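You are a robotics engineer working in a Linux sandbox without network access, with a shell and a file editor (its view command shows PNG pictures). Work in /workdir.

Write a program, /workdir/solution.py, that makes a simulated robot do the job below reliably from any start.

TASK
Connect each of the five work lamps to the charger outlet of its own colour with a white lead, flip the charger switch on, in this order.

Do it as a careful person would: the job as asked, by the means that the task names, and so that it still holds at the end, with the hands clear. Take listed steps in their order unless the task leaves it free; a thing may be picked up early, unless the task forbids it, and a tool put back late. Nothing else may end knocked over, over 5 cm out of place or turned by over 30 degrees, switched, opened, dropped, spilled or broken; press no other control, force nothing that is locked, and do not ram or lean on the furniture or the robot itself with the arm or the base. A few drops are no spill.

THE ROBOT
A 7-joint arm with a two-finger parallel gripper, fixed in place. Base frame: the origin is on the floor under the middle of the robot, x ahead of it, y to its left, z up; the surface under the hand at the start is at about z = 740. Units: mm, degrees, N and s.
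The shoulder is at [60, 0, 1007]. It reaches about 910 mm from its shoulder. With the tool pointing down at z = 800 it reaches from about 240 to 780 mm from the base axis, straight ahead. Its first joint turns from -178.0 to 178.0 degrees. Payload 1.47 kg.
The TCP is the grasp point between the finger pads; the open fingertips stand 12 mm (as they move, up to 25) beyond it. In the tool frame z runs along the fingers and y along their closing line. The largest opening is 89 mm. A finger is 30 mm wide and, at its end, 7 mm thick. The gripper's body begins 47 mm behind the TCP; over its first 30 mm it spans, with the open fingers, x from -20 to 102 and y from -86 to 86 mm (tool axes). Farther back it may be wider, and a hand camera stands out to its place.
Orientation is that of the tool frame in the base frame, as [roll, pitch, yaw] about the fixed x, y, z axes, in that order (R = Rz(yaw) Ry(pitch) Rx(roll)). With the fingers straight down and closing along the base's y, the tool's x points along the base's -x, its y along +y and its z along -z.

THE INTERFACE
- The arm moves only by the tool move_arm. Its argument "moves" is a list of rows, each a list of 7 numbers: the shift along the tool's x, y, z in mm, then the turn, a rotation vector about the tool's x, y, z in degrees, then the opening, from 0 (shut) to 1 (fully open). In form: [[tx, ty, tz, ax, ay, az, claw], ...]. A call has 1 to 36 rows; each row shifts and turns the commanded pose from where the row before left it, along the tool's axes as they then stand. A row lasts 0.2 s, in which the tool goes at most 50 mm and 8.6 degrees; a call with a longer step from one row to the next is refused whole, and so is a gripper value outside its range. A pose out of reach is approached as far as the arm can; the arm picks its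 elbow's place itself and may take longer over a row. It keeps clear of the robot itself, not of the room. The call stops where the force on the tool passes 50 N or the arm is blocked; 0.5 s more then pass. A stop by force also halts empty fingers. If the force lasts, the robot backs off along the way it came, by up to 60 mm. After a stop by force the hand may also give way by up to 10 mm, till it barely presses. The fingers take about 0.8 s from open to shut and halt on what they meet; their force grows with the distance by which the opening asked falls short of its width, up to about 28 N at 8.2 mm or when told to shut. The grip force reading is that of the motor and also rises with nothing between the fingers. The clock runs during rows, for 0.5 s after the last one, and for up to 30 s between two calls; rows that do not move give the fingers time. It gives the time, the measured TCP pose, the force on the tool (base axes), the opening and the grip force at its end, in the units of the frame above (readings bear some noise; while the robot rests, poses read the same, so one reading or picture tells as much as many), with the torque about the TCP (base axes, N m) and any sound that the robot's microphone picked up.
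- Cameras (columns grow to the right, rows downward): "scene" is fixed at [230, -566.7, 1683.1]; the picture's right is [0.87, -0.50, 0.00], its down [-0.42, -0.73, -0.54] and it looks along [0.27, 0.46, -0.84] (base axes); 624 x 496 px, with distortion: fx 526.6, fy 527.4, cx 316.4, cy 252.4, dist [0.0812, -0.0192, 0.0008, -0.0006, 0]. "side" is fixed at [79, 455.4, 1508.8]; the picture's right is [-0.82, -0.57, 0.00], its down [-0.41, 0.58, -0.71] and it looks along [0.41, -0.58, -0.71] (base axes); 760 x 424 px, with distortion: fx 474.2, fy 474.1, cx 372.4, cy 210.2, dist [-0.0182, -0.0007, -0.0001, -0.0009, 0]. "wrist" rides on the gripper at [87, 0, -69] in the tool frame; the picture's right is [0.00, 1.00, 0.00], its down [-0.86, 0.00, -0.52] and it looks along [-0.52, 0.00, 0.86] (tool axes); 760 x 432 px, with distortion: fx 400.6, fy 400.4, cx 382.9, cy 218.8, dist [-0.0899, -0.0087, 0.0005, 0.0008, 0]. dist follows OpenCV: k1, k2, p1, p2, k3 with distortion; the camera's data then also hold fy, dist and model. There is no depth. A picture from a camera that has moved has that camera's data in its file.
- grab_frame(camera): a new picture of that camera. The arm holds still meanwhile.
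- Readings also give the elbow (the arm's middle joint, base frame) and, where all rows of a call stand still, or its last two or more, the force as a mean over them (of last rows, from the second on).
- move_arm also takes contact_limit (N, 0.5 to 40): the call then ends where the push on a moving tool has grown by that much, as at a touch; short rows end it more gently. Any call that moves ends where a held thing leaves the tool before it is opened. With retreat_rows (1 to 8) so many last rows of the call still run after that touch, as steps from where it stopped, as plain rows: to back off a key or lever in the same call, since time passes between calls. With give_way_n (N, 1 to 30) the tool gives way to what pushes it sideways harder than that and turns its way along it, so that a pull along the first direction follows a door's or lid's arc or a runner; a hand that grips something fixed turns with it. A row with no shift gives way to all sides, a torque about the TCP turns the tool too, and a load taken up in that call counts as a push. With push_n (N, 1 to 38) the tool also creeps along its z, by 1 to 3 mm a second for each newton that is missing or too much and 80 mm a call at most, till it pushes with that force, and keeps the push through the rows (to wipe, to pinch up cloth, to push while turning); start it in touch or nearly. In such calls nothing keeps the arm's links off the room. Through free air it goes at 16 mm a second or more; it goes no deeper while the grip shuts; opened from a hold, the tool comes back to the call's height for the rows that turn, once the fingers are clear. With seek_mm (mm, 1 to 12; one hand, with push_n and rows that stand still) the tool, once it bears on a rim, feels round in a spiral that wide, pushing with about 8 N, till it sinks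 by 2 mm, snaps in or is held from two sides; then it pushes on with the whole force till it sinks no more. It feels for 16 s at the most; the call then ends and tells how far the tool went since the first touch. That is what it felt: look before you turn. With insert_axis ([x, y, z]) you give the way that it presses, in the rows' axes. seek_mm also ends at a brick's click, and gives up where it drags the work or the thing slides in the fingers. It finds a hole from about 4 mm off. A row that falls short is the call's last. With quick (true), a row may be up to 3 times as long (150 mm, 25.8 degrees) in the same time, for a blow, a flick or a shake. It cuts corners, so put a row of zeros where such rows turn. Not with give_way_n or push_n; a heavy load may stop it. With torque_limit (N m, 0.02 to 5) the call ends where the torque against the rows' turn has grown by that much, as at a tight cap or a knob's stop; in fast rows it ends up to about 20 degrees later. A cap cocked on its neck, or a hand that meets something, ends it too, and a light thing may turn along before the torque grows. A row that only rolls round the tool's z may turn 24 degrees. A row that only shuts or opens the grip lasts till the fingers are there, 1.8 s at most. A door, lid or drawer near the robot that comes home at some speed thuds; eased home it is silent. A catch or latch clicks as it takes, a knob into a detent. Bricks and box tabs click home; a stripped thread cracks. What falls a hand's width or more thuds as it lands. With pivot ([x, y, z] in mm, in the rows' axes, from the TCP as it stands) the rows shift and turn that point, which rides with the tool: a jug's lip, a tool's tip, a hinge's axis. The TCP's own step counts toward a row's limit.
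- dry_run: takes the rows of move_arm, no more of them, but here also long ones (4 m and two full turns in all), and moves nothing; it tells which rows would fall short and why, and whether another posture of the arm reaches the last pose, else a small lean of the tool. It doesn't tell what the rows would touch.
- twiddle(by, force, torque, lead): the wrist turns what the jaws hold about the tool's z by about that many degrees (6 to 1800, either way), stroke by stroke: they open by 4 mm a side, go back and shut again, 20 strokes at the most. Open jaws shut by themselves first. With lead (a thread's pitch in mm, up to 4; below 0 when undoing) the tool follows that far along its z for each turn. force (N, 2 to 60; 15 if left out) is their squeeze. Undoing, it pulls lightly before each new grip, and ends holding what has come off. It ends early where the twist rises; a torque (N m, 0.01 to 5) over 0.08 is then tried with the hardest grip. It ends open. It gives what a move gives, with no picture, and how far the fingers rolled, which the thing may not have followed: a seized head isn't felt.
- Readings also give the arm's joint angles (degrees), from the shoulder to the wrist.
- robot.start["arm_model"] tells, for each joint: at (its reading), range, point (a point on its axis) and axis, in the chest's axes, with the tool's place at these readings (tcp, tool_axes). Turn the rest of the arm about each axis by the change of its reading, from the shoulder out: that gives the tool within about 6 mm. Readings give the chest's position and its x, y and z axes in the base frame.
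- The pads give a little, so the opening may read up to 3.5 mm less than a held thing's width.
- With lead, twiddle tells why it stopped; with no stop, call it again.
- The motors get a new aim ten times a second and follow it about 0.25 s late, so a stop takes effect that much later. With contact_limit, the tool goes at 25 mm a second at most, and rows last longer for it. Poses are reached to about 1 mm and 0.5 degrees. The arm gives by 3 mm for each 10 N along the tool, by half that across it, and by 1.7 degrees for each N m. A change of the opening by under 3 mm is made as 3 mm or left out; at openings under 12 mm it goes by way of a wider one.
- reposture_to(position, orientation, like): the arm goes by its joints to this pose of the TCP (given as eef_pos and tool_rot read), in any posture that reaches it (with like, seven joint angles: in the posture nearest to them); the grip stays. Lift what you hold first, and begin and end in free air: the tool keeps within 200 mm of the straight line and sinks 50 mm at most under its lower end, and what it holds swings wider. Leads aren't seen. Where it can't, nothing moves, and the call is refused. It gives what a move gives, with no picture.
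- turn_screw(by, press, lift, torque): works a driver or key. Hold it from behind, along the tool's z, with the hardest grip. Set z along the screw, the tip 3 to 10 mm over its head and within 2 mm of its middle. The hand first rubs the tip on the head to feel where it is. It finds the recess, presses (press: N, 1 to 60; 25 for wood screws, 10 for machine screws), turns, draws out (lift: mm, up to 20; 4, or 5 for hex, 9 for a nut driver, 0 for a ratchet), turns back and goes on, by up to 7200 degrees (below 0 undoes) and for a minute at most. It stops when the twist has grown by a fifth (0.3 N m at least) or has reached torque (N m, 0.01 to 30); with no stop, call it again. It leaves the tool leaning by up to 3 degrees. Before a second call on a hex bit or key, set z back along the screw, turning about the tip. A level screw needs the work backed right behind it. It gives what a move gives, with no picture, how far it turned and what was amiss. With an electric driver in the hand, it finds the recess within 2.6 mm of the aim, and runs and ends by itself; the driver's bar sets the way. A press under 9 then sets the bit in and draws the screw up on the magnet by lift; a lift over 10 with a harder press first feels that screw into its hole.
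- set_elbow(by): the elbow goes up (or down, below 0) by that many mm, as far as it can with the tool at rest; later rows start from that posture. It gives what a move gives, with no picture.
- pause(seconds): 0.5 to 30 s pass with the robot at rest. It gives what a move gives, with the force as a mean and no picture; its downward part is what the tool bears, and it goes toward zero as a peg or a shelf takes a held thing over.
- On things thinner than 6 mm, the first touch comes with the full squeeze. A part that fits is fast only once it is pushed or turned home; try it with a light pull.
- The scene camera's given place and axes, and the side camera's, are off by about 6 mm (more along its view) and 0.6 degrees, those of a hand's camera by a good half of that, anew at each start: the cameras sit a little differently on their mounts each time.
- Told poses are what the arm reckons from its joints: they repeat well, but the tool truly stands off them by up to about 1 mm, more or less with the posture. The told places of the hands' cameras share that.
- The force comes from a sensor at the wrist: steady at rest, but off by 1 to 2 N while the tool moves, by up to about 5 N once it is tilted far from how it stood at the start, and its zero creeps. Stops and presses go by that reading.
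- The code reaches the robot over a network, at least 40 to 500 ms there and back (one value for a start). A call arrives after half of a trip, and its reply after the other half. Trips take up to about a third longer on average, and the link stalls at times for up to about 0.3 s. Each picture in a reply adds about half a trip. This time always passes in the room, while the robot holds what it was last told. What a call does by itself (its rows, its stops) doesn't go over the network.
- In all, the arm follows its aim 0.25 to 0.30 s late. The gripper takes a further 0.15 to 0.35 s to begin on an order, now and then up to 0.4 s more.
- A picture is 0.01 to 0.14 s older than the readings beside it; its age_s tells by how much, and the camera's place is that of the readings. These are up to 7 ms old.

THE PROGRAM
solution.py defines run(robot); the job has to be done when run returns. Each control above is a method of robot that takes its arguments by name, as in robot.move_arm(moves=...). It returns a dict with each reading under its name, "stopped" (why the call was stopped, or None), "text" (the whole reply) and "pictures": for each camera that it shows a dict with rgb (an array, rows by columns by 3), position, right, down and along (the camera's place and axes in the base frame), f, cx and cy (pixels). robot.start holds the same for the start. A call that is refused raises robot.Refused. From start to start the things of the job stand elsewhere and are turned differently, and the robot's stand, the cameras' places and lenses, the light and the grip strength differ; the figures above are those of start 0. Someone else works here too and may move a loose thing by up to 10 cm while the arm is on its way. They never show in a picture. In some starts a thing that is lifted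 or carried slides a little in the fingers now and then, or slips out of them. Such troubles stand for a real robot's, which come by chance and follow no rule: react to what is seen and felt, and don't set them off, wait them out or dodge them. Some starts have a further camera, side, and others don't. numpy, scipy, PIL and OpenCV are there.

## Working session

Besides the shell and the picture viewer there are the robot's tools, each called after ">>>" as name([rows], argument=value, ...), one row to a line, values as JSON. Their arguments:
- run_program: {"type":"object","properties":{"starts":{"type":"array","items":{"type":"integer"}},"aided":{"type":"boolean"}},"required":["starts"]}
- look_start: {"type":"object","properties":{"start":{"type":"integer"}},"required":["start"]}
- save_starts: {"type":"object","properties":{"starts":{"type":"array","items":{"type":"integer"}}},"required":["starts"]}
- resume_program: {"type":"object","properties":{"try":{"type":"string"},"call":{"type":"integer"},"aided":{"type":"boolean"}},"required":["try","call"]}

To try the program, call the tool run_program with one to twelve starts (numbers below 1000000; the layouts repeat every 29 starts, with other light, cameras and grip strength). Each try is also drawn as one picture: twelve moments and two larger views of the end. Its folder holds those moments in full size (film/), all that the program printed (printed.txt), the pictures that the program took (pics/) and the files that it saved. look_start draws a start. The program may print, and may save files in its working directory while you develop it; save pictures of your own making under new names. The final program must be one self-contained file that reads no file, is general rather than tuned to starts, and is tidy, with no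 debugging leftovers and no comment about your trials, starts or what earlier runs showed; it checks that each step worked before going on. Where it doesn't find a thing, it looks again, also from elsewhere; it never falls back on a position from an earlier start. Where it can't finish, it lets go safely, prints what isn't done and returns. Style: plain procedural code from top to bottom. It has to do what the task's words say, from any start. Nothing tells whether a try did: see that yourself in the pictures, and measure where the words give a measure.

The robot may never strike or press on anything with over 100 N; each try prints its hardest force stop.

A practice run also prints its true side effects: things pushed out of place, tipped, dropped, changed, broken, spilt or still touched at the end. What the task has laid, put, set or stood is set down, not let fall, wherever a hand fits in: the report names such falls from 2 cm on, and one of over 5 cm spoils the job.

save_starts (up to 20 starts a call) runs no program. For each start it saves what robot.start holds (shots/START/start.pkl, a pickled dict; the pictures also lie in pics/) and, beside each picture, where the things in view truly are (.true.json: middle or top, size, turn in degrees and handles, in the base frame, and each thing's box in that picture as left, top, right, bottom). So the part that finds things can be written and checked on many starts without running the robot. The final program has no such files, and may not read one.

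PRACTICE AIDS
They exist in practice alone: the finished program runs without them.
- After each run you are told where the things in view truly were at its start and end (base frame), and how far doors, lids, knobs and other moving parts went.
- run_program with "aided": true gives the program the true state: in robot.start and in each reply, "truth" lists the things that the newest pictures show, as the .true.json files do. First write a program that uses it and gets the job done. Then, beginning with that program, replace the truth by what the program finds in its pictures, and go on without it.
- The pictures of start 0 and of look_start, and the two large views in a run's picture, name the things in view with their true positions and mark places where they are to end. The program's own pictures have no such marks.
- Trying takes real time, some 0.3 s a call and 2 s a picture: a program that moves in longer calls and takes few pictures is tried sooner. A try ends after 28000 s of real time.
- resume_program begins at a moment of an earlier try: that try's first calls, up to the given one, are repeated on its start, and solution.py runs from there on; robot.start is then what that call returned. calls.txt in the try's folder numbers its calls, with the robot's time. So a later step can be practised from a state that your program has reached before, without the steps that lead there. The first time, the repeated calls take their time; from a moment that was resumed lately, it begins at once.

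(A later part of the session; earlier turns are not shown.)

```bash
cd /workdir; wc -l dev/p*.py solution.py; cat dev/build.sh
```

```text
    47 dev/p1_head.py
   157 dev/p2_camera.py
   164 dev/p3_rack.py
   180 dev/p4_leads.py
   135 dev/p5_motion.py
   396 dev/p6_job.py
  1142 solution.py
  2221 total
cd /workdir/dev; cat p[1-6]_*.py > lib.py; cp lib.py ../solution.py; for f in "$@"; do cat $f >> ../solution.py; done
```

```bash
cd /workdir; cat dev/p1_head.py dev/p2_camera.py dev/p3_rack.py
```

```text
"""Connect each work lamp to the charger outlet of its colour, then switch the charger on.

Everything is found with the wrist camera. Lengths are in mm, angles in degrees, forces in N.
"""
import functools
import itertools
from types import SimpleNamespace

import cv2
import numpy as np
from scipy import ndimage
from scipy.optimize import least_squares, linear_sum_assignment
from scipy.spatial import ConvexHull
from scipy.spatial.transform import Rotation

TABLE = 740.0
SHOULDER = np.array([60.0, 0.0])
SAFE_HEIGHT = TABLE + 215.0
CARRY_HEIGHT = TABLE + 82.0

# The hand, in the tool frame.
FULL_OPENING = 89.0
FINGERTIP = 25.0
CAMERA_AT = np.array([86.7, 0.0, -69.8])
CAMERA_AXES = np.array([[0.0, 1.0, 0.0], [-0.856, 0.0, -0.517], [-0.517, 0.0, 0.856]])
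CAMERA_TILT = 31.1

# A lead. Places on a plug count from its middle towards its tip.
CABLE_LENGTH = 427.0
PLUG_HEIGHT = 6.0
PLUG_TIP = 23.0
PLUG_SEATED = 13.0
GRIP_BACK = 6.0

# The rack. Places count from the middle of the charger's front: into it, and to the left.
SOCKET_HEIGHT = 36.0
CHARGER_HEIGHT = 68.0
OUTLETS = (-88.0, -44.0, 0.0, 44.0, 88.0)
SLOTS = (-265.0, -185.0, 185.0, 265.0, 345.0)
SWITCH = (64.0, -62.0)
PILOT_LIGHT = (66.0, -107.0)

# A lamp, from the middle of its front: base, upright and handle as (x, y, z) ranges.
LAMP_PARTS = (((0, 90), (-32, 32), (0, 53)), ((62, 86), (-32, 32), (53, 131)), ((70, 78), (-26, 26), (131, 153)))
HUES = {"red": 5.0, "orange": 27.0, "yellow": 49.0, "blue": 215.0, "purple": 268.0}


# ---------------------------------------------------------------- geometry

def unit(angle):
    return np.array([np.cos(np.radians(angle)), np.sin(np.radians(angle))])


def bearing(vector):
    return float(np.degrees(np.arctan2(vector[1], vector[0])))


def wrap(angle):
    return (angle + 180.0) % 360.0 - 180.0


def beside(thing, ahead, left=0.0, height=0.0):
    """Base-frame points at the given offsets from a thing that has a place (at) and a heading."""
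    ahead, left, height = np.broadcast_arrays(ahead, left, height)
    flat = thing.at + ahead[..., None] * unit(thing.heading) + left[..., None] * unit(thing.heading + 90)
    return np.concatenate([flat, TABLE + height[..., None]], axis=-1)


def offsets(thing, points):
    """How far points lie ahead of a thing and to its left."""
    flat = np.asarray(points)[..., :2] - thing.at
    return flat @ unit(thing.heading), flat @ unit(thing.heading + 90)


def placed(at, heading, **more):
    return SimpleNamespace(at=np.array(at[:2], float), heading=float(heading), **more)


def corners(ranges):
    return np.array(list(itertools.product(*ranges)), float)


def grid(first, second, step=1.0):
    """All points of a rectangle, as an array of pairs."""
    spans = [np.arange(low, high + step / 2, step) for low, high in (first, second)]
    return np.stack(np.meshgrid(*spans, indexing="ij"), axis=-1)


# ---------------------------------------------------------------- the wrist camera

def read_picture(bot, picture):
    """A view: the corrected camera pose and, for each pixel, what kind of surface it shows."""
    u, _, v = np.linalg.svd([picture["right"], picture["down"], picture["along"]])
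    axes = u @ v
    position = picture["position"] - bot.camera_offset + bot.camera_error[:3] @ axes
    axes = Rotation.from_rotvec(bot.camera_error[3:], degrees=True).as_matrix() @ axes

    rgb = cv2.GaussianBlur(picture["rgb"].astype(np.float32), (0, 0), 0.6) + 0.5
    red, green, blue = cv2.split(rgb)
    hue, saturation, value = cv2.split(cv2.cvtColor(cv2.GaussianBlur(rgb, (0, 0), 0.8), cv2.COLOR_RGB2HSV))
    mat = (red < 0.74 * green) & (blue < 1.12 * green) & (blue > 0.7 * green) & (green > 40)
    tint, level = (np.median((red / green)[mat]), np.median(green[mat])) if mat.any() else (0.6, 120.0)

    def spread(image):
        small = cv2.resize(image.astype(np.float32), None, fx=0.125, fy=0.125, interpolation=cv2.INTER_AREA)
        return cv2.resize(cv2.GaussianBlur(small, (0, 0), 4), image.shape[::-1])

    light = (spread(green * mat) + 1e-3 * level) / (spread(mat) + 1e-3)
    coloured = (saturation > 0.27) & (value > 0.35 * light) & ((hue < 75) | (hue > 196))
    dark = value < 0.5 * light
    solid = cv2.morphologyEx(np.uint8(coloured | dark), cv2.MORPH_OPEN, np.ones((7, 7)))
    return SimpleNamespace(
        picture=picture, position=position, axes=axes, hue=hue, saturation=saturation, brightness=value / light,
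        mat=mat, coloured=coloured, open=cv2.dilate(solid, np.ones((9, 9))) == 0,
        white=np.clip((red - tint * green) / ((1 - tint) * 1.7 * light), 0, 1),
        lens=np.array([[picture["f"], 0, picture["cx"]], [0, picture["fy"], picture["cy"]], [0, 0, 1]]),
        dist=np.array(picture["dist"], float))


def look(bot):
    return read_picture(bot, bot.robot.grab_frame(camera="wrist")["pictures"]["wrist"])


def project(view, points):
    """Column and row at which base-frame points show."""
    local = (points - view.position) @ view.axes.T
    depth = np.maximum(local[..., 2], 1.0)
    x, y = np.clip(local[..., 0] / depth, -1.4, 1.4), np.clip(local[..., 1] / depth, -1.0, 1.0)
    k1, k2, p1, p2 = view.dist[:4]
    r2 = x * x + y * y
    scale = 1 + r2 * (k1 + k2 * r2)
    x, y = x * scale + 2 * p1 * x * y + p2 * (r2 + 2 * x * x), y * scale + p1 * (r2 + 2 * y * y) + 2 * p2 * x * y
    return x * view.lens[0, 0] + view.lens[0, 2], y * view.lens[1, 1] + view.lens[1, 2]


def sample(view, image, points):
    """The values of one of the view's images at base-frame points; zero outside the picture."""
    return ndimage.map_coordinates(image.astype(np.float32), project(view, points)[::-1], order=1)


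def slopes(view, mask):
    """The viewing directions of the masked pixels, as x/z and y/z in the camera's frame."""
    pixels = np.argwhere(mask)[:, None, ::-1].astype(np.float32)
    return cv2.undistortPoints(pixels, view.lens, view.dist)[:, 0].astype(float)


def depth_inside(parts, directions):
    """How far viewing directions lie inside the outline of convex parts given in the camera's frame."""
    depths = []
    for part in parts:
        edges = ConvexHull(part[:, :2] / np.maximum(part[:, 2:], 10.0)).equations
        depths.append(-(directions @ edges[:, :2].T + edges[:, 2]).max(axis=1))
    return np.max(depths, axis=0)


def fit_outline(shape, guess, seen, prior):
    """Fit the numbers of a shape to silhouettes, coarsely first.

    shape(numbers, view) gives convex parts in the camera's frame; seen lists (view, inside, known) masks.
    """
    numbers = np.array(guess, float)
    for blur, stride in ((8.0, 4), (3.0, 2), (1.0, 1)):
        bands = []
        for view, inside, known in seen:
            mask = np.zeros_like(known)
            mask[::stride, ::stride] = known[::stride, ::stride]
            if mask.any():
                directions = slopes(view, mask)
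                near = np.abs(depth_inside(shape(numbers, view), directions)) * view.lens[0, 0] < 6 * blur
                bands.append((view, directions[near], inside[mask][near]))

        def misfit(trial):
            errors = [0.5 + 0.5 * np.tanh(depth_inside(shape(trial, view), directions) * view.lens[0, 0] / blur) - inside
                      for view, directions, inside in bands]
            return np.concatenate(errors + [(trial - guess) * prior])

        numbers = least_squares(misfit, numbers, max_nfev=15, xtol=1e-4).x
    return numbers


def finger_parts(opening):
    """The two open fingers and their pads, in the tool frame."""
    inner = opening / 2
    finger = corners(((-15.0, 15.0), (inner + 2.0, inner + 7.0), (-30.0, 12.2)))
    pad = corners(((-14.0, 14.0), (inner, inner + 2.0), (-30.0, 11.5)))
    return [part * (1, side, 1) for part in (finger, pad) for side in (1, -1)]


def calibrate_camera(bot, views, opening):
    """Find how the camera truly sits on its mount, from where the open fingers show against the mat."""
    parts = finger_parts(opening)

    def shape(error, view):
        axes = Rotation.from_rotvec(error[3:], degrees=True).as_matrix() @ CAMERA_AXES
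        return [(part - CAMERA_AT - error[:3] @ CAMERA_AXES) @ axes.T for part in parts]

    green = np.median([view.brightness for view in views], axis=0)
    dark = np.clip((0.85 - green) / 0.4, 0, 1)
    known = np.zeros(dark.shape, bool)
    known[255:385] = True
    known[335:, :190] = known[335:, -190:] = False
    bot.camera_error = fit_outline(shape, np.zeros(6), [(views[0], dark, known)], np.array([0.05] * 3 + [10.0, 10.0, 1.0]))


# ---------------------------------------------------------------- finding the charger and the lamps

def mean_over_views(views, images, points):
    """The mean of per-view images over a set of points (last axis but one), as far as the views hold them."""
    total = sum(sample(view, image, points).sum(axis=-1) for view, image in zip(views, images))
    count = sum(sample(view, np.ones(image.shape), points).sum(axis=-1) for view, image in zip(views, images))
    return total / np.maximum(count, 0.8 * points.shape[-2])


def label_parts(charger):
    """The five colour labels on the charger's top."""
    return [beside(charger, *corners(((5, 22), (left - 19, left + 19))).T, CHARGER_HEIGHT) for left in OUTLETS]


def find_charger(views):
    """The charger's place, by its row of labels, with the colour of each outlet; None if the views don't show it."""
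    labels = np.array([(ahead, left + side) for left in OUTLETS for ahead in (10, 19) for side in (-14, 0, 14)])
    casing = np.array([(ahead, left) for ahead in (2, 28, 40) for left in np.arange(-110, 111, 22)]
                      + [(14, left) for left in np.arange(-110, 111, 44)])
    tinted = [cv2.GaussianBlur(np.float32(view.coloured), (0, 0), 1.5) for view in views]
    blank = [cv2.GaussianBlur(np.float32((view.saturation < 0.2) & (view.brightness > 1)), (0, 0), 1.5) for view in views]
    middle = np.mean([view.position[:2] for view in views], axis=0)
    places = middle + grid((-200, 200), (-450, 450), 4.0).reshape(-1, 2)
    places = np.c_[places, np.zeros(len(places))]
    for images, ahead in ((tinted, 14), (blank, 34)):
        places = places[mean_over_views(views, images, places[:, None] + (ahead, 0, TABLE + CHARGER_HEIGHT)) > 0.3]
    if not len(places):
        return None
    best, charger = 0.6, None
    for heading in np.arange(-12.0, 12.1, 4.0):
        rack = placed((0, 0), heading)
        score = np.ones(len(places))
        for images, spots in ((tinted, labels), (blank, casing)):
            score *= mean_over_views(views, images, places[:, None] + beside(rack, *spots.T, CHARGER_HEIGHT))
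        if score.max() ** 0.5 > best:
            best, charger = score.max() ** 0.5, placed(places[score.argmax()], heading)
    if charger is None:
        return None

    def shape(numbers, view):
        return [(part - view.position) @ view.axes.T for part in label_parts(placed(numbers, numbers[2]))]

    seen = [(view, np.float32(view.coloured), on_level(view, charger, (0, 34), (-116, 116), CHARGER_HEIGHT)) for view in views]
    numbers = fit_outline(shape, np.r_[charger.at, charger.heading], seen, np.full(3, 0.01))
    charger = placed(numbers, numbers[2])

    tones = []
    for left in OUTLETS:
        masks = [on_level(view, charger, (9, 20), (left - 15, left + 15), CHARGER_HEIGHT) & view.coloured for view in views]
        hues = np.concatenate([view.hue[mask] for view, mask in zip(views, masks)])
        saturations = np.concatenate([view.saturation[mask] for view, mask in zip(views, masks)])
        if not len(hues):
            return None
        strong = saturations >= np.percentile(saturations, 70)
        tones.append((np.median((hues[strong] + 60) % 360) - 60, np.median(saturations[strong])))
    _, order = linear_sum_assignment([[wrap(hue - tone[0]) ** 2 for tone in tones] for hue in HUES.values()])
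    charger.outlets = {colour: OUTLETS[index] for colour, index in zip(HUES, order)}
    charger.tones = {colour: tones[index] for colour, index in zip(HUES, order)}
    charger.score = best
    return charger


def on_level(view, thing, ahead, left, height):
    """The pixels that show a level rectangle beside a thing."""
    outline = beside(thing, *grid(ahead, left, 2.0).reshape(-1, 2).T, height)
    mask = np.zeros(view.hue.shape, np.uint8)
    cv2.fillConvexPoly(mask, cv2.convexHull(np.int32(np.round(np.stack(project(view, outline), axis=1)))), 1)
    return mask > 0


def colour_match(view, charger, colour):
    """How fully each pixel has the colour of one of the charger's labels."""
    apart = {name: np.abs(wrap(view.hue - tone[0])) for name, tone in charger.tones.items()}
    nearest = apart[colour] <= np.minimum(np.min(list(apart.values()), axis=0), 22)
    return (nearest & view.coloured) * np.clip((view.saturation / charger.tones[colour][1] - 0.55) / 0.3, 0, 1)


def find_lamp(views, charger, colour):
    """The place of the lamp of a colour, or None if the views don't show it standing."""
    matches = [colour_match(view, charger, colour) for view in views]
    body = np.vstack([corners(((4, 30, 56), (-28, 0, 28), (6, 50))), corners(((82,), (-28, 0, 28), (6, 60, 126)))])
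    around = np.vstack([corners(((-30, 125), (-25, 0, 25), (0,))), corners(((10, 45, 80), (-65, 65), (40,)))])
    places = beside(charger, *grid((-300, 260), (-480, 560), 6.0).reshape(-1, 2).T) - (0, 0, TABLE)
    places = places[mean_over_views(views, matches, places[:, None] + (25, 0, TABLE + 50)) > 0.1]
    best, guess = 0.38, None
    for turn in (0.0, -20.0, 20.0, -40.0, 40.0) if len(places) else ():
        lamp = placed((0, 0), charger.heading + turn)
        score = mean_over_views(views, matches, places[:, None] + beside(lamp, *body.T)) - 0.002 * abs(turn)
        score -= 0.6 * mean_over_views(views, matches, places[:, None] + beside(lamp, *around.T))
        if score.max() > best:
            best, guess = score.max(), np.r_[places[score.argmax(), :2], lamp.heading]
    if guess is None:
        return None

    def shape(numbers, view):
        lamp = placed(numbers, numbers[2])
        return [(beside(lamp, *corners(part).T) - view.position) @ view.axes.T for part in LAMP_PARTS[:2]]

    seen = [(view, np.float32(match > 0), (match > 0) | view.mat) for view, match in zip(views, matches)]
    numbers = fit_outline(shape, guess, seen, np.full(3, 0.01))
    return placed(numbers, numbers[2], score=best)


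def lamp_in_place(views, charger, colour, lamp):
    """Whether the views show the lamp's front where it was last known to be."""
    front = beside(lamp, *corners(((2,), (-26, -18, 18, 26), (12, 24, 46))).T)
    matches = [colour_match(view, charger, colour) > 0 for view in views]
    return mean_over_views(views, matches, front) > 0.55


def slot_of(charger, lamp):
    """The rack's slot in which a lamp stands, or None."""
    ahead, left = offsets(charger, lamp.at)
    slot = min(SLOTS, key=lambda middle: abs(middle - left))
    return slot if -35 < ahead < 12 and abs(left - slot) < 7 and abs(lamp.heading - charger.heading) < 6 else None


def socket_place(bot, socket):
    """Where a socket, named by (colour, "lamp" or "outlet"), opens."""
    colour, kind = socket
    at = bot.lamps[colour].at if kind == "lamp" else beside(bot.charger, 0, bot.charger.outlets[colour])
    return placed(at, bot.charger.heading)


def chroma(view, charger, colour):
    """How strongly each pixel is tinted with the hue of one of the charger's labels."""
    return view.saturation * view.brightness * np.maximum(np.cos(np.radians(2 * wrap(view.hue - charger.tones[colour][0]).clip(-45, 45))), 0)


def find_hole(view, tint, socket):
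    """The round colourless hole that shows in a tinted face near a socket's expected place, or None."""
    level = placed((0, 0), socket.heading)
    angles = np.radians(np.arange(0, 360, 15))

    def ring(centres, radius):
        spots = beside(level, 0, radius * np.cos(angles), radius * np.sin(angles)) - (0, 0, TABLE)
        return sample(view, tint, centres[:, None] + spots)

    centres = beside(socket, *grid((-24, 16), (-7, 7), 0.25).reshape(-1, 2).T, SOCKET_HEIGHT)
    outside = ring(centres, 4.6)
    face = np.percentile(outside, 75, axis=1) + 0.03
    scores = (np.minimum(outside, face[:, None]).mean(axis=1) - ring(centres, 3.0).mean(axis=1) - 0.5 * ring(centres, 1.2).mean(axis=1)) / face
    if scores.max() < 0.5:
        return None
    good = scores > scores.max() - 0.04
    return placed(centres[good].mean(axis=0), socket.heading, score=scores.max())


def plug_shift(view, tint, pose, in_hand):
    """How far across the line of sight the held plug's front edge shows from where it was gripped."""
    shifts = np.arange(-9.0, 9.1, 0.25)
    edge = in_hand + (-PLUG_SEATED, 0, -PLUG_HEIGHT)
    points = edge + shifts[:, None, None] * np.array([-0.6, 0, -0.8]) + np.outer((-4.2, 4.2), (0, 1, 0))
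    profile = sample(view, tint, pose[:3] + points @ tool_axes(pose).T).max(axis=1)
    covered = np.flatnonzero(profile > 0.4 * profile.max())
    return shifts[covered[0]] if len(covered) else 0.0


def plug_seen_in(views, socket):
    """Whether the views show a plug's body standing out from a socket."""
    body = beside(socket, *corners(((-8, -13, -18, -23), (-3, 0, 3), (SOCKET_HEIGHT + 2,))).T)
    return mean_over_views(views, [view.white * ~view.coloured for view in views], body) > 0.55
```

```bash
cd /workdir; cat dev/p4_leads.py dev/p5_motion.py
```

```text
# ---------------------------------------------------------------- finding the leads

def table_map(views, first, second, favourite=None):
    """How white the table is over a rectangle, in 1 mm cells, each from the views that look down on it best."""
    coarse = grid(first, second, 4.0)
    points = np.dstack([coarse, np.full(coarse.shape[:2], TABLE + PLUG_HEIGHT)])
    white, total = 0.0, 1e-9

    def finer(values):
        return cv2.resize(values.astype(np.float32), None, fx=4, fy=4)

    for view in views:
        columns, rows = map(finer, project(view, points))
        sight = points - view.position
        weight = finer((sight[..., 2] ** 2 / (sight ** 2).sum(axis=-1)) ** 12 * (1e5 if view is favourite else 1))
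        weight *= cv2.remap(np.uint8(view.open), columns, rows, cv2.INTER_NEAREST)
        white += weight * cv2.remap(np.float32(view.white), columns, rows, cv2.INTER_LINEAR)
        total += weight
    return SimpleNamespace(origin=coarse[0, 0] - 1.5, white=white / total, seen=total > 1e-8)


def map_values(plan, image, points):
    cells = np.moveaxis(points[..., :2] - plan.origin, -1, 0)
    return ndimage.map_coordinates(image, cells, order=1, output=float)


def plug_scores(plan, centres, heading):
    """How much the map looks like a plug with this heading at each of the centres: 1 at best."""
    ahead, left = grid((-36, 30), (-10, 10), 2.0).reshape(-1, 2).T
    half_width = np.interp(ahead, (-24, -14, -12, 13, 15, 21, 24), (2.2, 4.6, 6.8, 6.8, 2.3, 2.2, -2.0))
    outline = np.clip(0.5 + (half_width - np.abs(left)) / 3, 0, 1)
    patch = np.outer(ahead, unit(heading)) + np.outer(left, unit(heading + 90))
    excess = map_values(plan, plan.white, centres[:, None] + patch) - outline
    missing = np.minimum(excess, 0) ** 2 @ np.where(ahead > 14, 0.3, 1.0)
    return 1 - (missing + 0.25 * (np.maximum(excess, 0) ** 2).sum(axis=1)) / 30


def off_the_rack(bot, points):
    """Which points are neither on the rack nor on a plug in a socket."""
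    ahead, left = offsets(bot.charger, points)
    free = (ahead < np.where(np.abs(left) < 150, -5, 6)) | (ahead > 110) | (left < SLOTS[0] - 45) | (left > SLOTS[-1] + 45)
    for socket in bot.plugged:
        ahead, left = offsets(socket_place(bot, socket), points)
        free &= (ahead < -26) | (np.abs(left) > 18)
    return free


def find_plugs(bot, plan):
    """What looks like loose plugs on the table, the clearest first."""
    thick = cv2.distanceTransform(np.uint8(plan.white > 0.45), cv2.DIST_L2, 5)
    centres = plan.origin + 2 * np.argwhere(((thick > 4.8) & (thick < 12.0))[::2, ::2])
    centres = centres[off_the_rack(bot, centres)]
    if not len(centres):
        return []
    headings = np.arange(0.0, 360.0, 7.5)
    scores = np.array([plug_scores(plan, centres, heading) for heading in headings])
    plugs = []
    while scores.max() > 0.35 and len(plugs) < 12:
        turn, index = np.unravel_index(scores.argmax(), scores.shape)
        near = centres[index] + grid((-1.5, 1.5), (-1.5, 1.5), 0.5).reshape(-1, 2)
        finer = headings[turn] + np.arange(-6.0, 6.1, 1.5)
        fine = np.array([plug_scores(plan, near, heading) for heading in finer])
        turn, index = np.unravel_index(fine.argmax(), fine.shape)
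        plugs.append(placed(near[index], wrap(finer[turn]), score=fine.max()))
        ahead, left = offsets(plugs[-1], centres)
        scores[:, (np.abs(ahead) < 24) & (np.abs(left) < 9)] = 0
    return plugs


def follow_cable(plan, start, plugs):
    """Follow the cable behind a plug along many smooth ways at once.

    Gives, for each of the plugs, the cost and the points of the best way that ends in it after a lead's length.
    The likeliest first stretch of the cable is noted in the plug it starts from.
    """
    step, turns = 5.0, np.radians([-28, -18, -10, -4, 0, 4, 10, 18, 28])
    cable = np.where(plan.seen, np.minimum(1.4 * cv2.GaussianBlur(plan.white, (0, 0), 1.0), 1), 0.7)
    ways = beside(start, -PLUG_TIP)[None, None, :2]
    angles, costs = np.radians([start.heading + 180]), np.zeros(1)
    best = [(np.inf, None)] * len(plugs)
    for count in range(1, int((CABLE_LENGTH + 40) / step)):
        parents = np.repeat(np.arange(len(ways)), len(turns))
        bends = np.tile(turns, len(ways))
        angles = angles[parents] + bends
        points = ways[parents, -1] + step * np.stack([np.cos(angles), np.sin(angles)], axis=1)
        costs = costs[parents] + 1 - map_values(plan, cable, points) + 2.5 * bends ** 2
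        order = np.argsort(costs)
        states = np.round(np.c_[points / 2, np.degrees(angles) % 360 / 10][order]) @ (1e6, 1e2, 1)
        keep = order[np.sort(np.unique(states, return_index=True)[1])[:600]]
        ways = np.concatenate([ways[parents[keep]], points[keep, None]], axis=1)
        angles, costs = angles[keep], costs[keep]
        if count * step <= 200:
            start.cable = ways[0]
        if count * step < CABLE_LENGTH - 50:
            continue
        for index, plug in enumerate(plugs):
            miss = np.linalg.norm(ways[:, -1] - beside(plug, -PLUG_TIP)[:2], axis=1)
            askew = wrap(np.degrees(angles) - plug.heading)
            totals = costs + (miss / 4) ** 2 + (askew / 20) ** 2 + ((count * step - CABLE_LENGTH) / 12) ** 2
            if totals.min() < best[index][0]:
                best[index] = (totals.min(), ways[totals.argmin()])
    return best


def best_pairs(costs, spare, most):
    """The cheapest way to join ends in at most so many pairs, where an end left single costs its spare value."""
    def search(ends, left):
        if len(ends) < 2 or not left:
            return sum(spare[end] for end in ends), []
        first, rest = ends[0], ends[1:]
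        total, pairs = search(rest, left)
        options = [(total + spare[first], pairs)]
        for other in rest:
            if costs[first, other] < spare[first] + spare[other]:
                total, pairs = search(tuple(end for end in rest if end != other), left - 1)
                options.append((total + costs[first, other], pairs + [(first, other)]))
        return min(options)

    search = functools.cache(search)
    return search(tuple(range(len(spare))), most)[1]


def same_place(plug, other):
    return np.linalg.norm(plug.at - other.at) < 12 and abs(wrap(plug.heading - other.heading)) < 25


def find_leads(bot, views):
    """The leads that still have a loose plug.

    Each has its loose plugs, the socket that holds its other end (or None), and the angle by which its cable turns.
    """
    centres = np.array([view.position[:2] for view in views])
    area = list(zip(centres.min(axis=0) - (200, 330), centres.max(axis=0) + (260, 330)))
    plan = table_map(views, *area)
    held = [socket for socket in bot.plugged if other_end(socket) not in bot.plugged]
    loose = 2 * len(HUES) - len(bot.plugged)
    plugs = find_plugs(bot, plan)[:loose + 2]
    traces = [follow_cable(plan, plug, plugs) for plug in plugs]
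    for socket in held:
        place = socket_place(bot, socket)
        view = min(views, key=lambda view: np.linalg.norm(view.position[:2] - place.at))
        sight = beside(place, -PLUG_SEATED, 0, SOCKET_HEIGHT) - view.position
        shown = view.position + sight * (TABLE + PLUG_HEIGHT - view.position[2]) / sight[2]
        traces.append(follow_cable(table_map(views, *area, favourite=view), placed(shown, place.heading), plugs))

    count = len(plugs)
    traced = np.full((len(traces), len(traces)), np.inf)
    traced[:, :count] = [[min(cost, 70.0) for cost, _ in trace] for trace in traces]
    traced = np.minimum(traced, traced.T)
    costs = traced.copy()
    for first, second in itertools.combinations(range(count), 2):
        costs[first, second] += min(np.linalg.norm(plugs[first].at - plugs[second].at), 100) / 25
    for lead in bot.leads:
        ends = [index for index, plug in enumerate(plugs) if any(same_place(plug, known) for known in lead.plugs)]
        ends += [count + index for index, socket in enumerate(held) if socket == lead.socket]
        if len(ends) == 2:
            costs[ends[0], ends[1]] -= 3
    spare = [100 * (plug.score - 0.5) for plug in plugs] + [45.0] * len(held)
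    pairs = best_pairs(costs, spare, (loose + len(held)) // 2)

    doubtful = [pair for pair in pairs if traced[pair] > 30]
    by_elimination = len(doubtful) == 1 and 2 * len(pairs) == loose + len(held)
    leads = []
    for first, second in pairs:
        if (first, second) in doubtful and not by_elimination:
            continue
        if second >= count:
            leads.append(SimpleNamespace(plugs=[plugs[first]], socket=held[second - count], turning=0.0, cost=traced[first, second]))
        else:
            steps = np.diff(traces[first][second][1], axis=0)
            turning = np.degrees(np.unwrap(np.arctan2(steps[:, 1], steps[:, 0])))
            leads.append(SimpleNamespace(plugs=[plugs[first], plugs[second]], socket=None, turning=turning[-1] - turning[0], cost=traced[first, second]))
    bot.leads, bot.plan, bot.plugs = leads, plan, plugs
    return leads


def other_end(socket):
    return socket[0], "outlet" if socket[1] == "lamp" else "lamp"


# ---------------------------------------------------------------- moving the arm
# A pose is [x, y, z, yaw, tilt, lean]. With no tilt or lean the fingers point down and the camera stands out
# towards the bearing yaw. Tilt swings the fingers towards the camera's side, lean along their closing line.
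# Yaw isn't wrapped, so that it also tells which way round the wrist is wound.

def tool_axes(pose):
    yaw, tilt, lean = pose[3:]
    return Rotation.from_euler("ZXY", [yaw, lean, -tilt], degrees=True).as_matrix() @ np.diag([1.0, -1.0, -1.0])


def pose_with(point, in_tool, yaw, tilt=0.0, lean=0.0):
    """The pose that brings a point of the tool frame to a base-frame point."""
    pose = np.array([0, 0, 0, yaw, tilt, lean], float)
    pose[:3] = point - tool_axes(pose) @ in_tool
    return pose


def raised(pose, by):
    return pose + (0, 0, by, 0, 0, 0)


def present_pose(bot):
    position = np.array(bot.reply["eef_pos"], float)
    axes = Rotation.from_euler("xyz", bot.reply["tool_rot"], degrees=True).as_matrix()
    yaw, lean, tilt = Rotation.from_matrix(axes @ np.diag([1.0, -1.0, -1.0])).as_euler("ZXY", degrees=True)
    wound = bearing(position[:2] - SHOULDER) - bot.reply["joint angles"][6]
    return np.r_[position, wound + wrap(yaw - wound), -tilt, lean]


def path_through(poses, step=45.0, turn=8.0):
    path = [poses[0]]
    for start, end in zip(poses, poses[1:]):
        change = end - start
        count = int(max(np.linalg.norm(change[:3]) / step, np.linalg.norm(change[3:]) / turn)) + 1
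        path.extend(np.linspace(start, end, count + 1)[1:])
    return path


def rows_along(path, opening):
    rows = []
    for start, end in zip(path, path[1:]):
        back = tool_axes(start).T
        turn = Rotation.from_matrix(back @ tool_axes(end)).as_rotvec(degrees=True)
        rows.append([float(value) for value in (*(back @ (end[:3] - start[:3])), *turn, opening / FULL_OPENING)])
    return rows


def move(bot, *poses, opening=None, step=45.0, **options):
    """Go through the poses in straight lines; True if the last one was reached.

    Rows count from the commanded pose, which differs from the measured one under load, so bot.aim keeps it.
    """
    if opening is not None:
        bot.opening = opening
    path = path_through([bot.aim, *poses, poses[-1]], step)
    rows = rows_along(path, bot.opening)
    for first in range(0, len(rows), 36):
        bot.reply = bot.robot.move_arm(moves=rows[first:first + 36], **options)
        if bot.reply["stopped"] or "out of reach" in bot.reply["text"]:
            bot.aim = present_pose(bot)
            return False
    bot.aim = path[-1]
    return True


def set_opening(bot, opening):
    """Open or shut the fingers where they are; gives the opening that they reached."""
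    bot.opening = opening
    bot.reply = bot.robot.move_arm(moves=[[0, 0, 0, 0, 0, 0, opening / FULL_OPENING]] * 2)
    return bot.reply["width"]


def can_reach(bot, *poses):
    """Whether the arm can follow straight lines through the poses from where it is."""
    rows = rows_along(path_through([bot.aim, *poses], 150.0, 30.0), bot.opening)
    return "would fall short" not in bot.robot.dry_run(moves=rows[:36])["text"]


def hand_is_clear(bot, poses):
    """Whether the nearly shut hand stays off the charger and the lamps along straight lines through the poses."""
    layers = [(grid((-15, 15), (-18, 18), 6.0), 20), (grid((-15, 15), (-24, 24), 6.0), 0),
              (grid((-20, 104), (-60, 60), 12.0), -47), (grid((-40, 104), (-60, 60), 12.0), -77)]
    hand = np.vstack([np.insert(spots.reshape(-1, 2), 2, depth, axis=1) for spots, depth in layers])
    points = np.vstack([pose[:3] + hand @ tool_axes(pose).T for pose in path_through(list(poses), 20.0, 15.0)])
    knob = ((SWITCH[0] - 8, SWITCH[0] + 8), (SWITCH[1] - 22, SWITCH[1] + 8), (0, 88))
    things = [(bot.charger, (((0, 105), (-122, 122), (0, CHARGER_HEIGHT)), knob))]
    for thing, parts in things + [(lamp, LAMP_PARTS) for lamp in bot.lamps.values()]:
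        local = np.c_[np.transpose(offsets(thing, points)), points[:, 2] - TABLE]
        for part in np.array(parts, float):
            if ((local > part[:, 0] - 2) & (local < part[:, 1] + 2)).all(axis=1).any():
                return False
    return True


def rise(bot):
    """Go straight up till the hand is over everything on the table."""
    if bot.aim[2] < SAFE_HEIGHT - 5:
        move(bot, raised(bot.aim, SAFE_HEIGHT - bot.aim[2]))


def overwind(pose):
    """By how much a pose would turn the wrist's last joint past its end, were the elbow upright."""
    return max(abs(bearing(pose[:2] - SHOULDER) - pose[3]) - 175, 0.0)


def take_posture(bot, pose):
    """Go by the joints to a pose high over the table, with the elbow upright."""
    azimuth = bearing(pose[:2] - SHOULDER)
    like = [azimuth, 10.0, 0.0, 110.0, 0.0, 70.0, float(np.clip(azimuth - pose[3], -170, 170))]
    orientation = Rotation.from_matrix(tool_axes(pose)).as_euler("xyz", degrees=True)
    try:
        bot.reply = bot.robot.reposture_to(position=pose[:3].tolist(), orientation=orientation.tolist(), like=like)
    except bot.robot.Refused:
        move(bot, pose)
        return
    here = present_pose(bot)
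    bot.aim = here if bot.reply["stopped"] else np.r_[pose[:3], here[3] + wrap(pose[3] - here[3]), pose[4:]]


def look_down(bot, places, height=380.0):
    """Views straight down from over each of the places, beginning at the nearer end of the list."""
    poses = [pose_with(np.r_[place[:2], TABLE + height], CAMERA_AT, 0.0, CAMERA_TILT) for place in places]
    rise(bot)
    if np.linalg.norm(poses[-1][:2] - bot.aim[:2]) < np.linalg.norm(poses[0][:2] - bot.aim[:2]):
        poses.reverse()
    take_posture(bot, poses[0])
    if bot.opening < FULL_OPENING:
        set_opening(bot, FULL_OPENING)
    views = [look(bot)]
    for pose in poses[1:]:
        move(bot, pose)
        views.append(look(bot))
    return views
```

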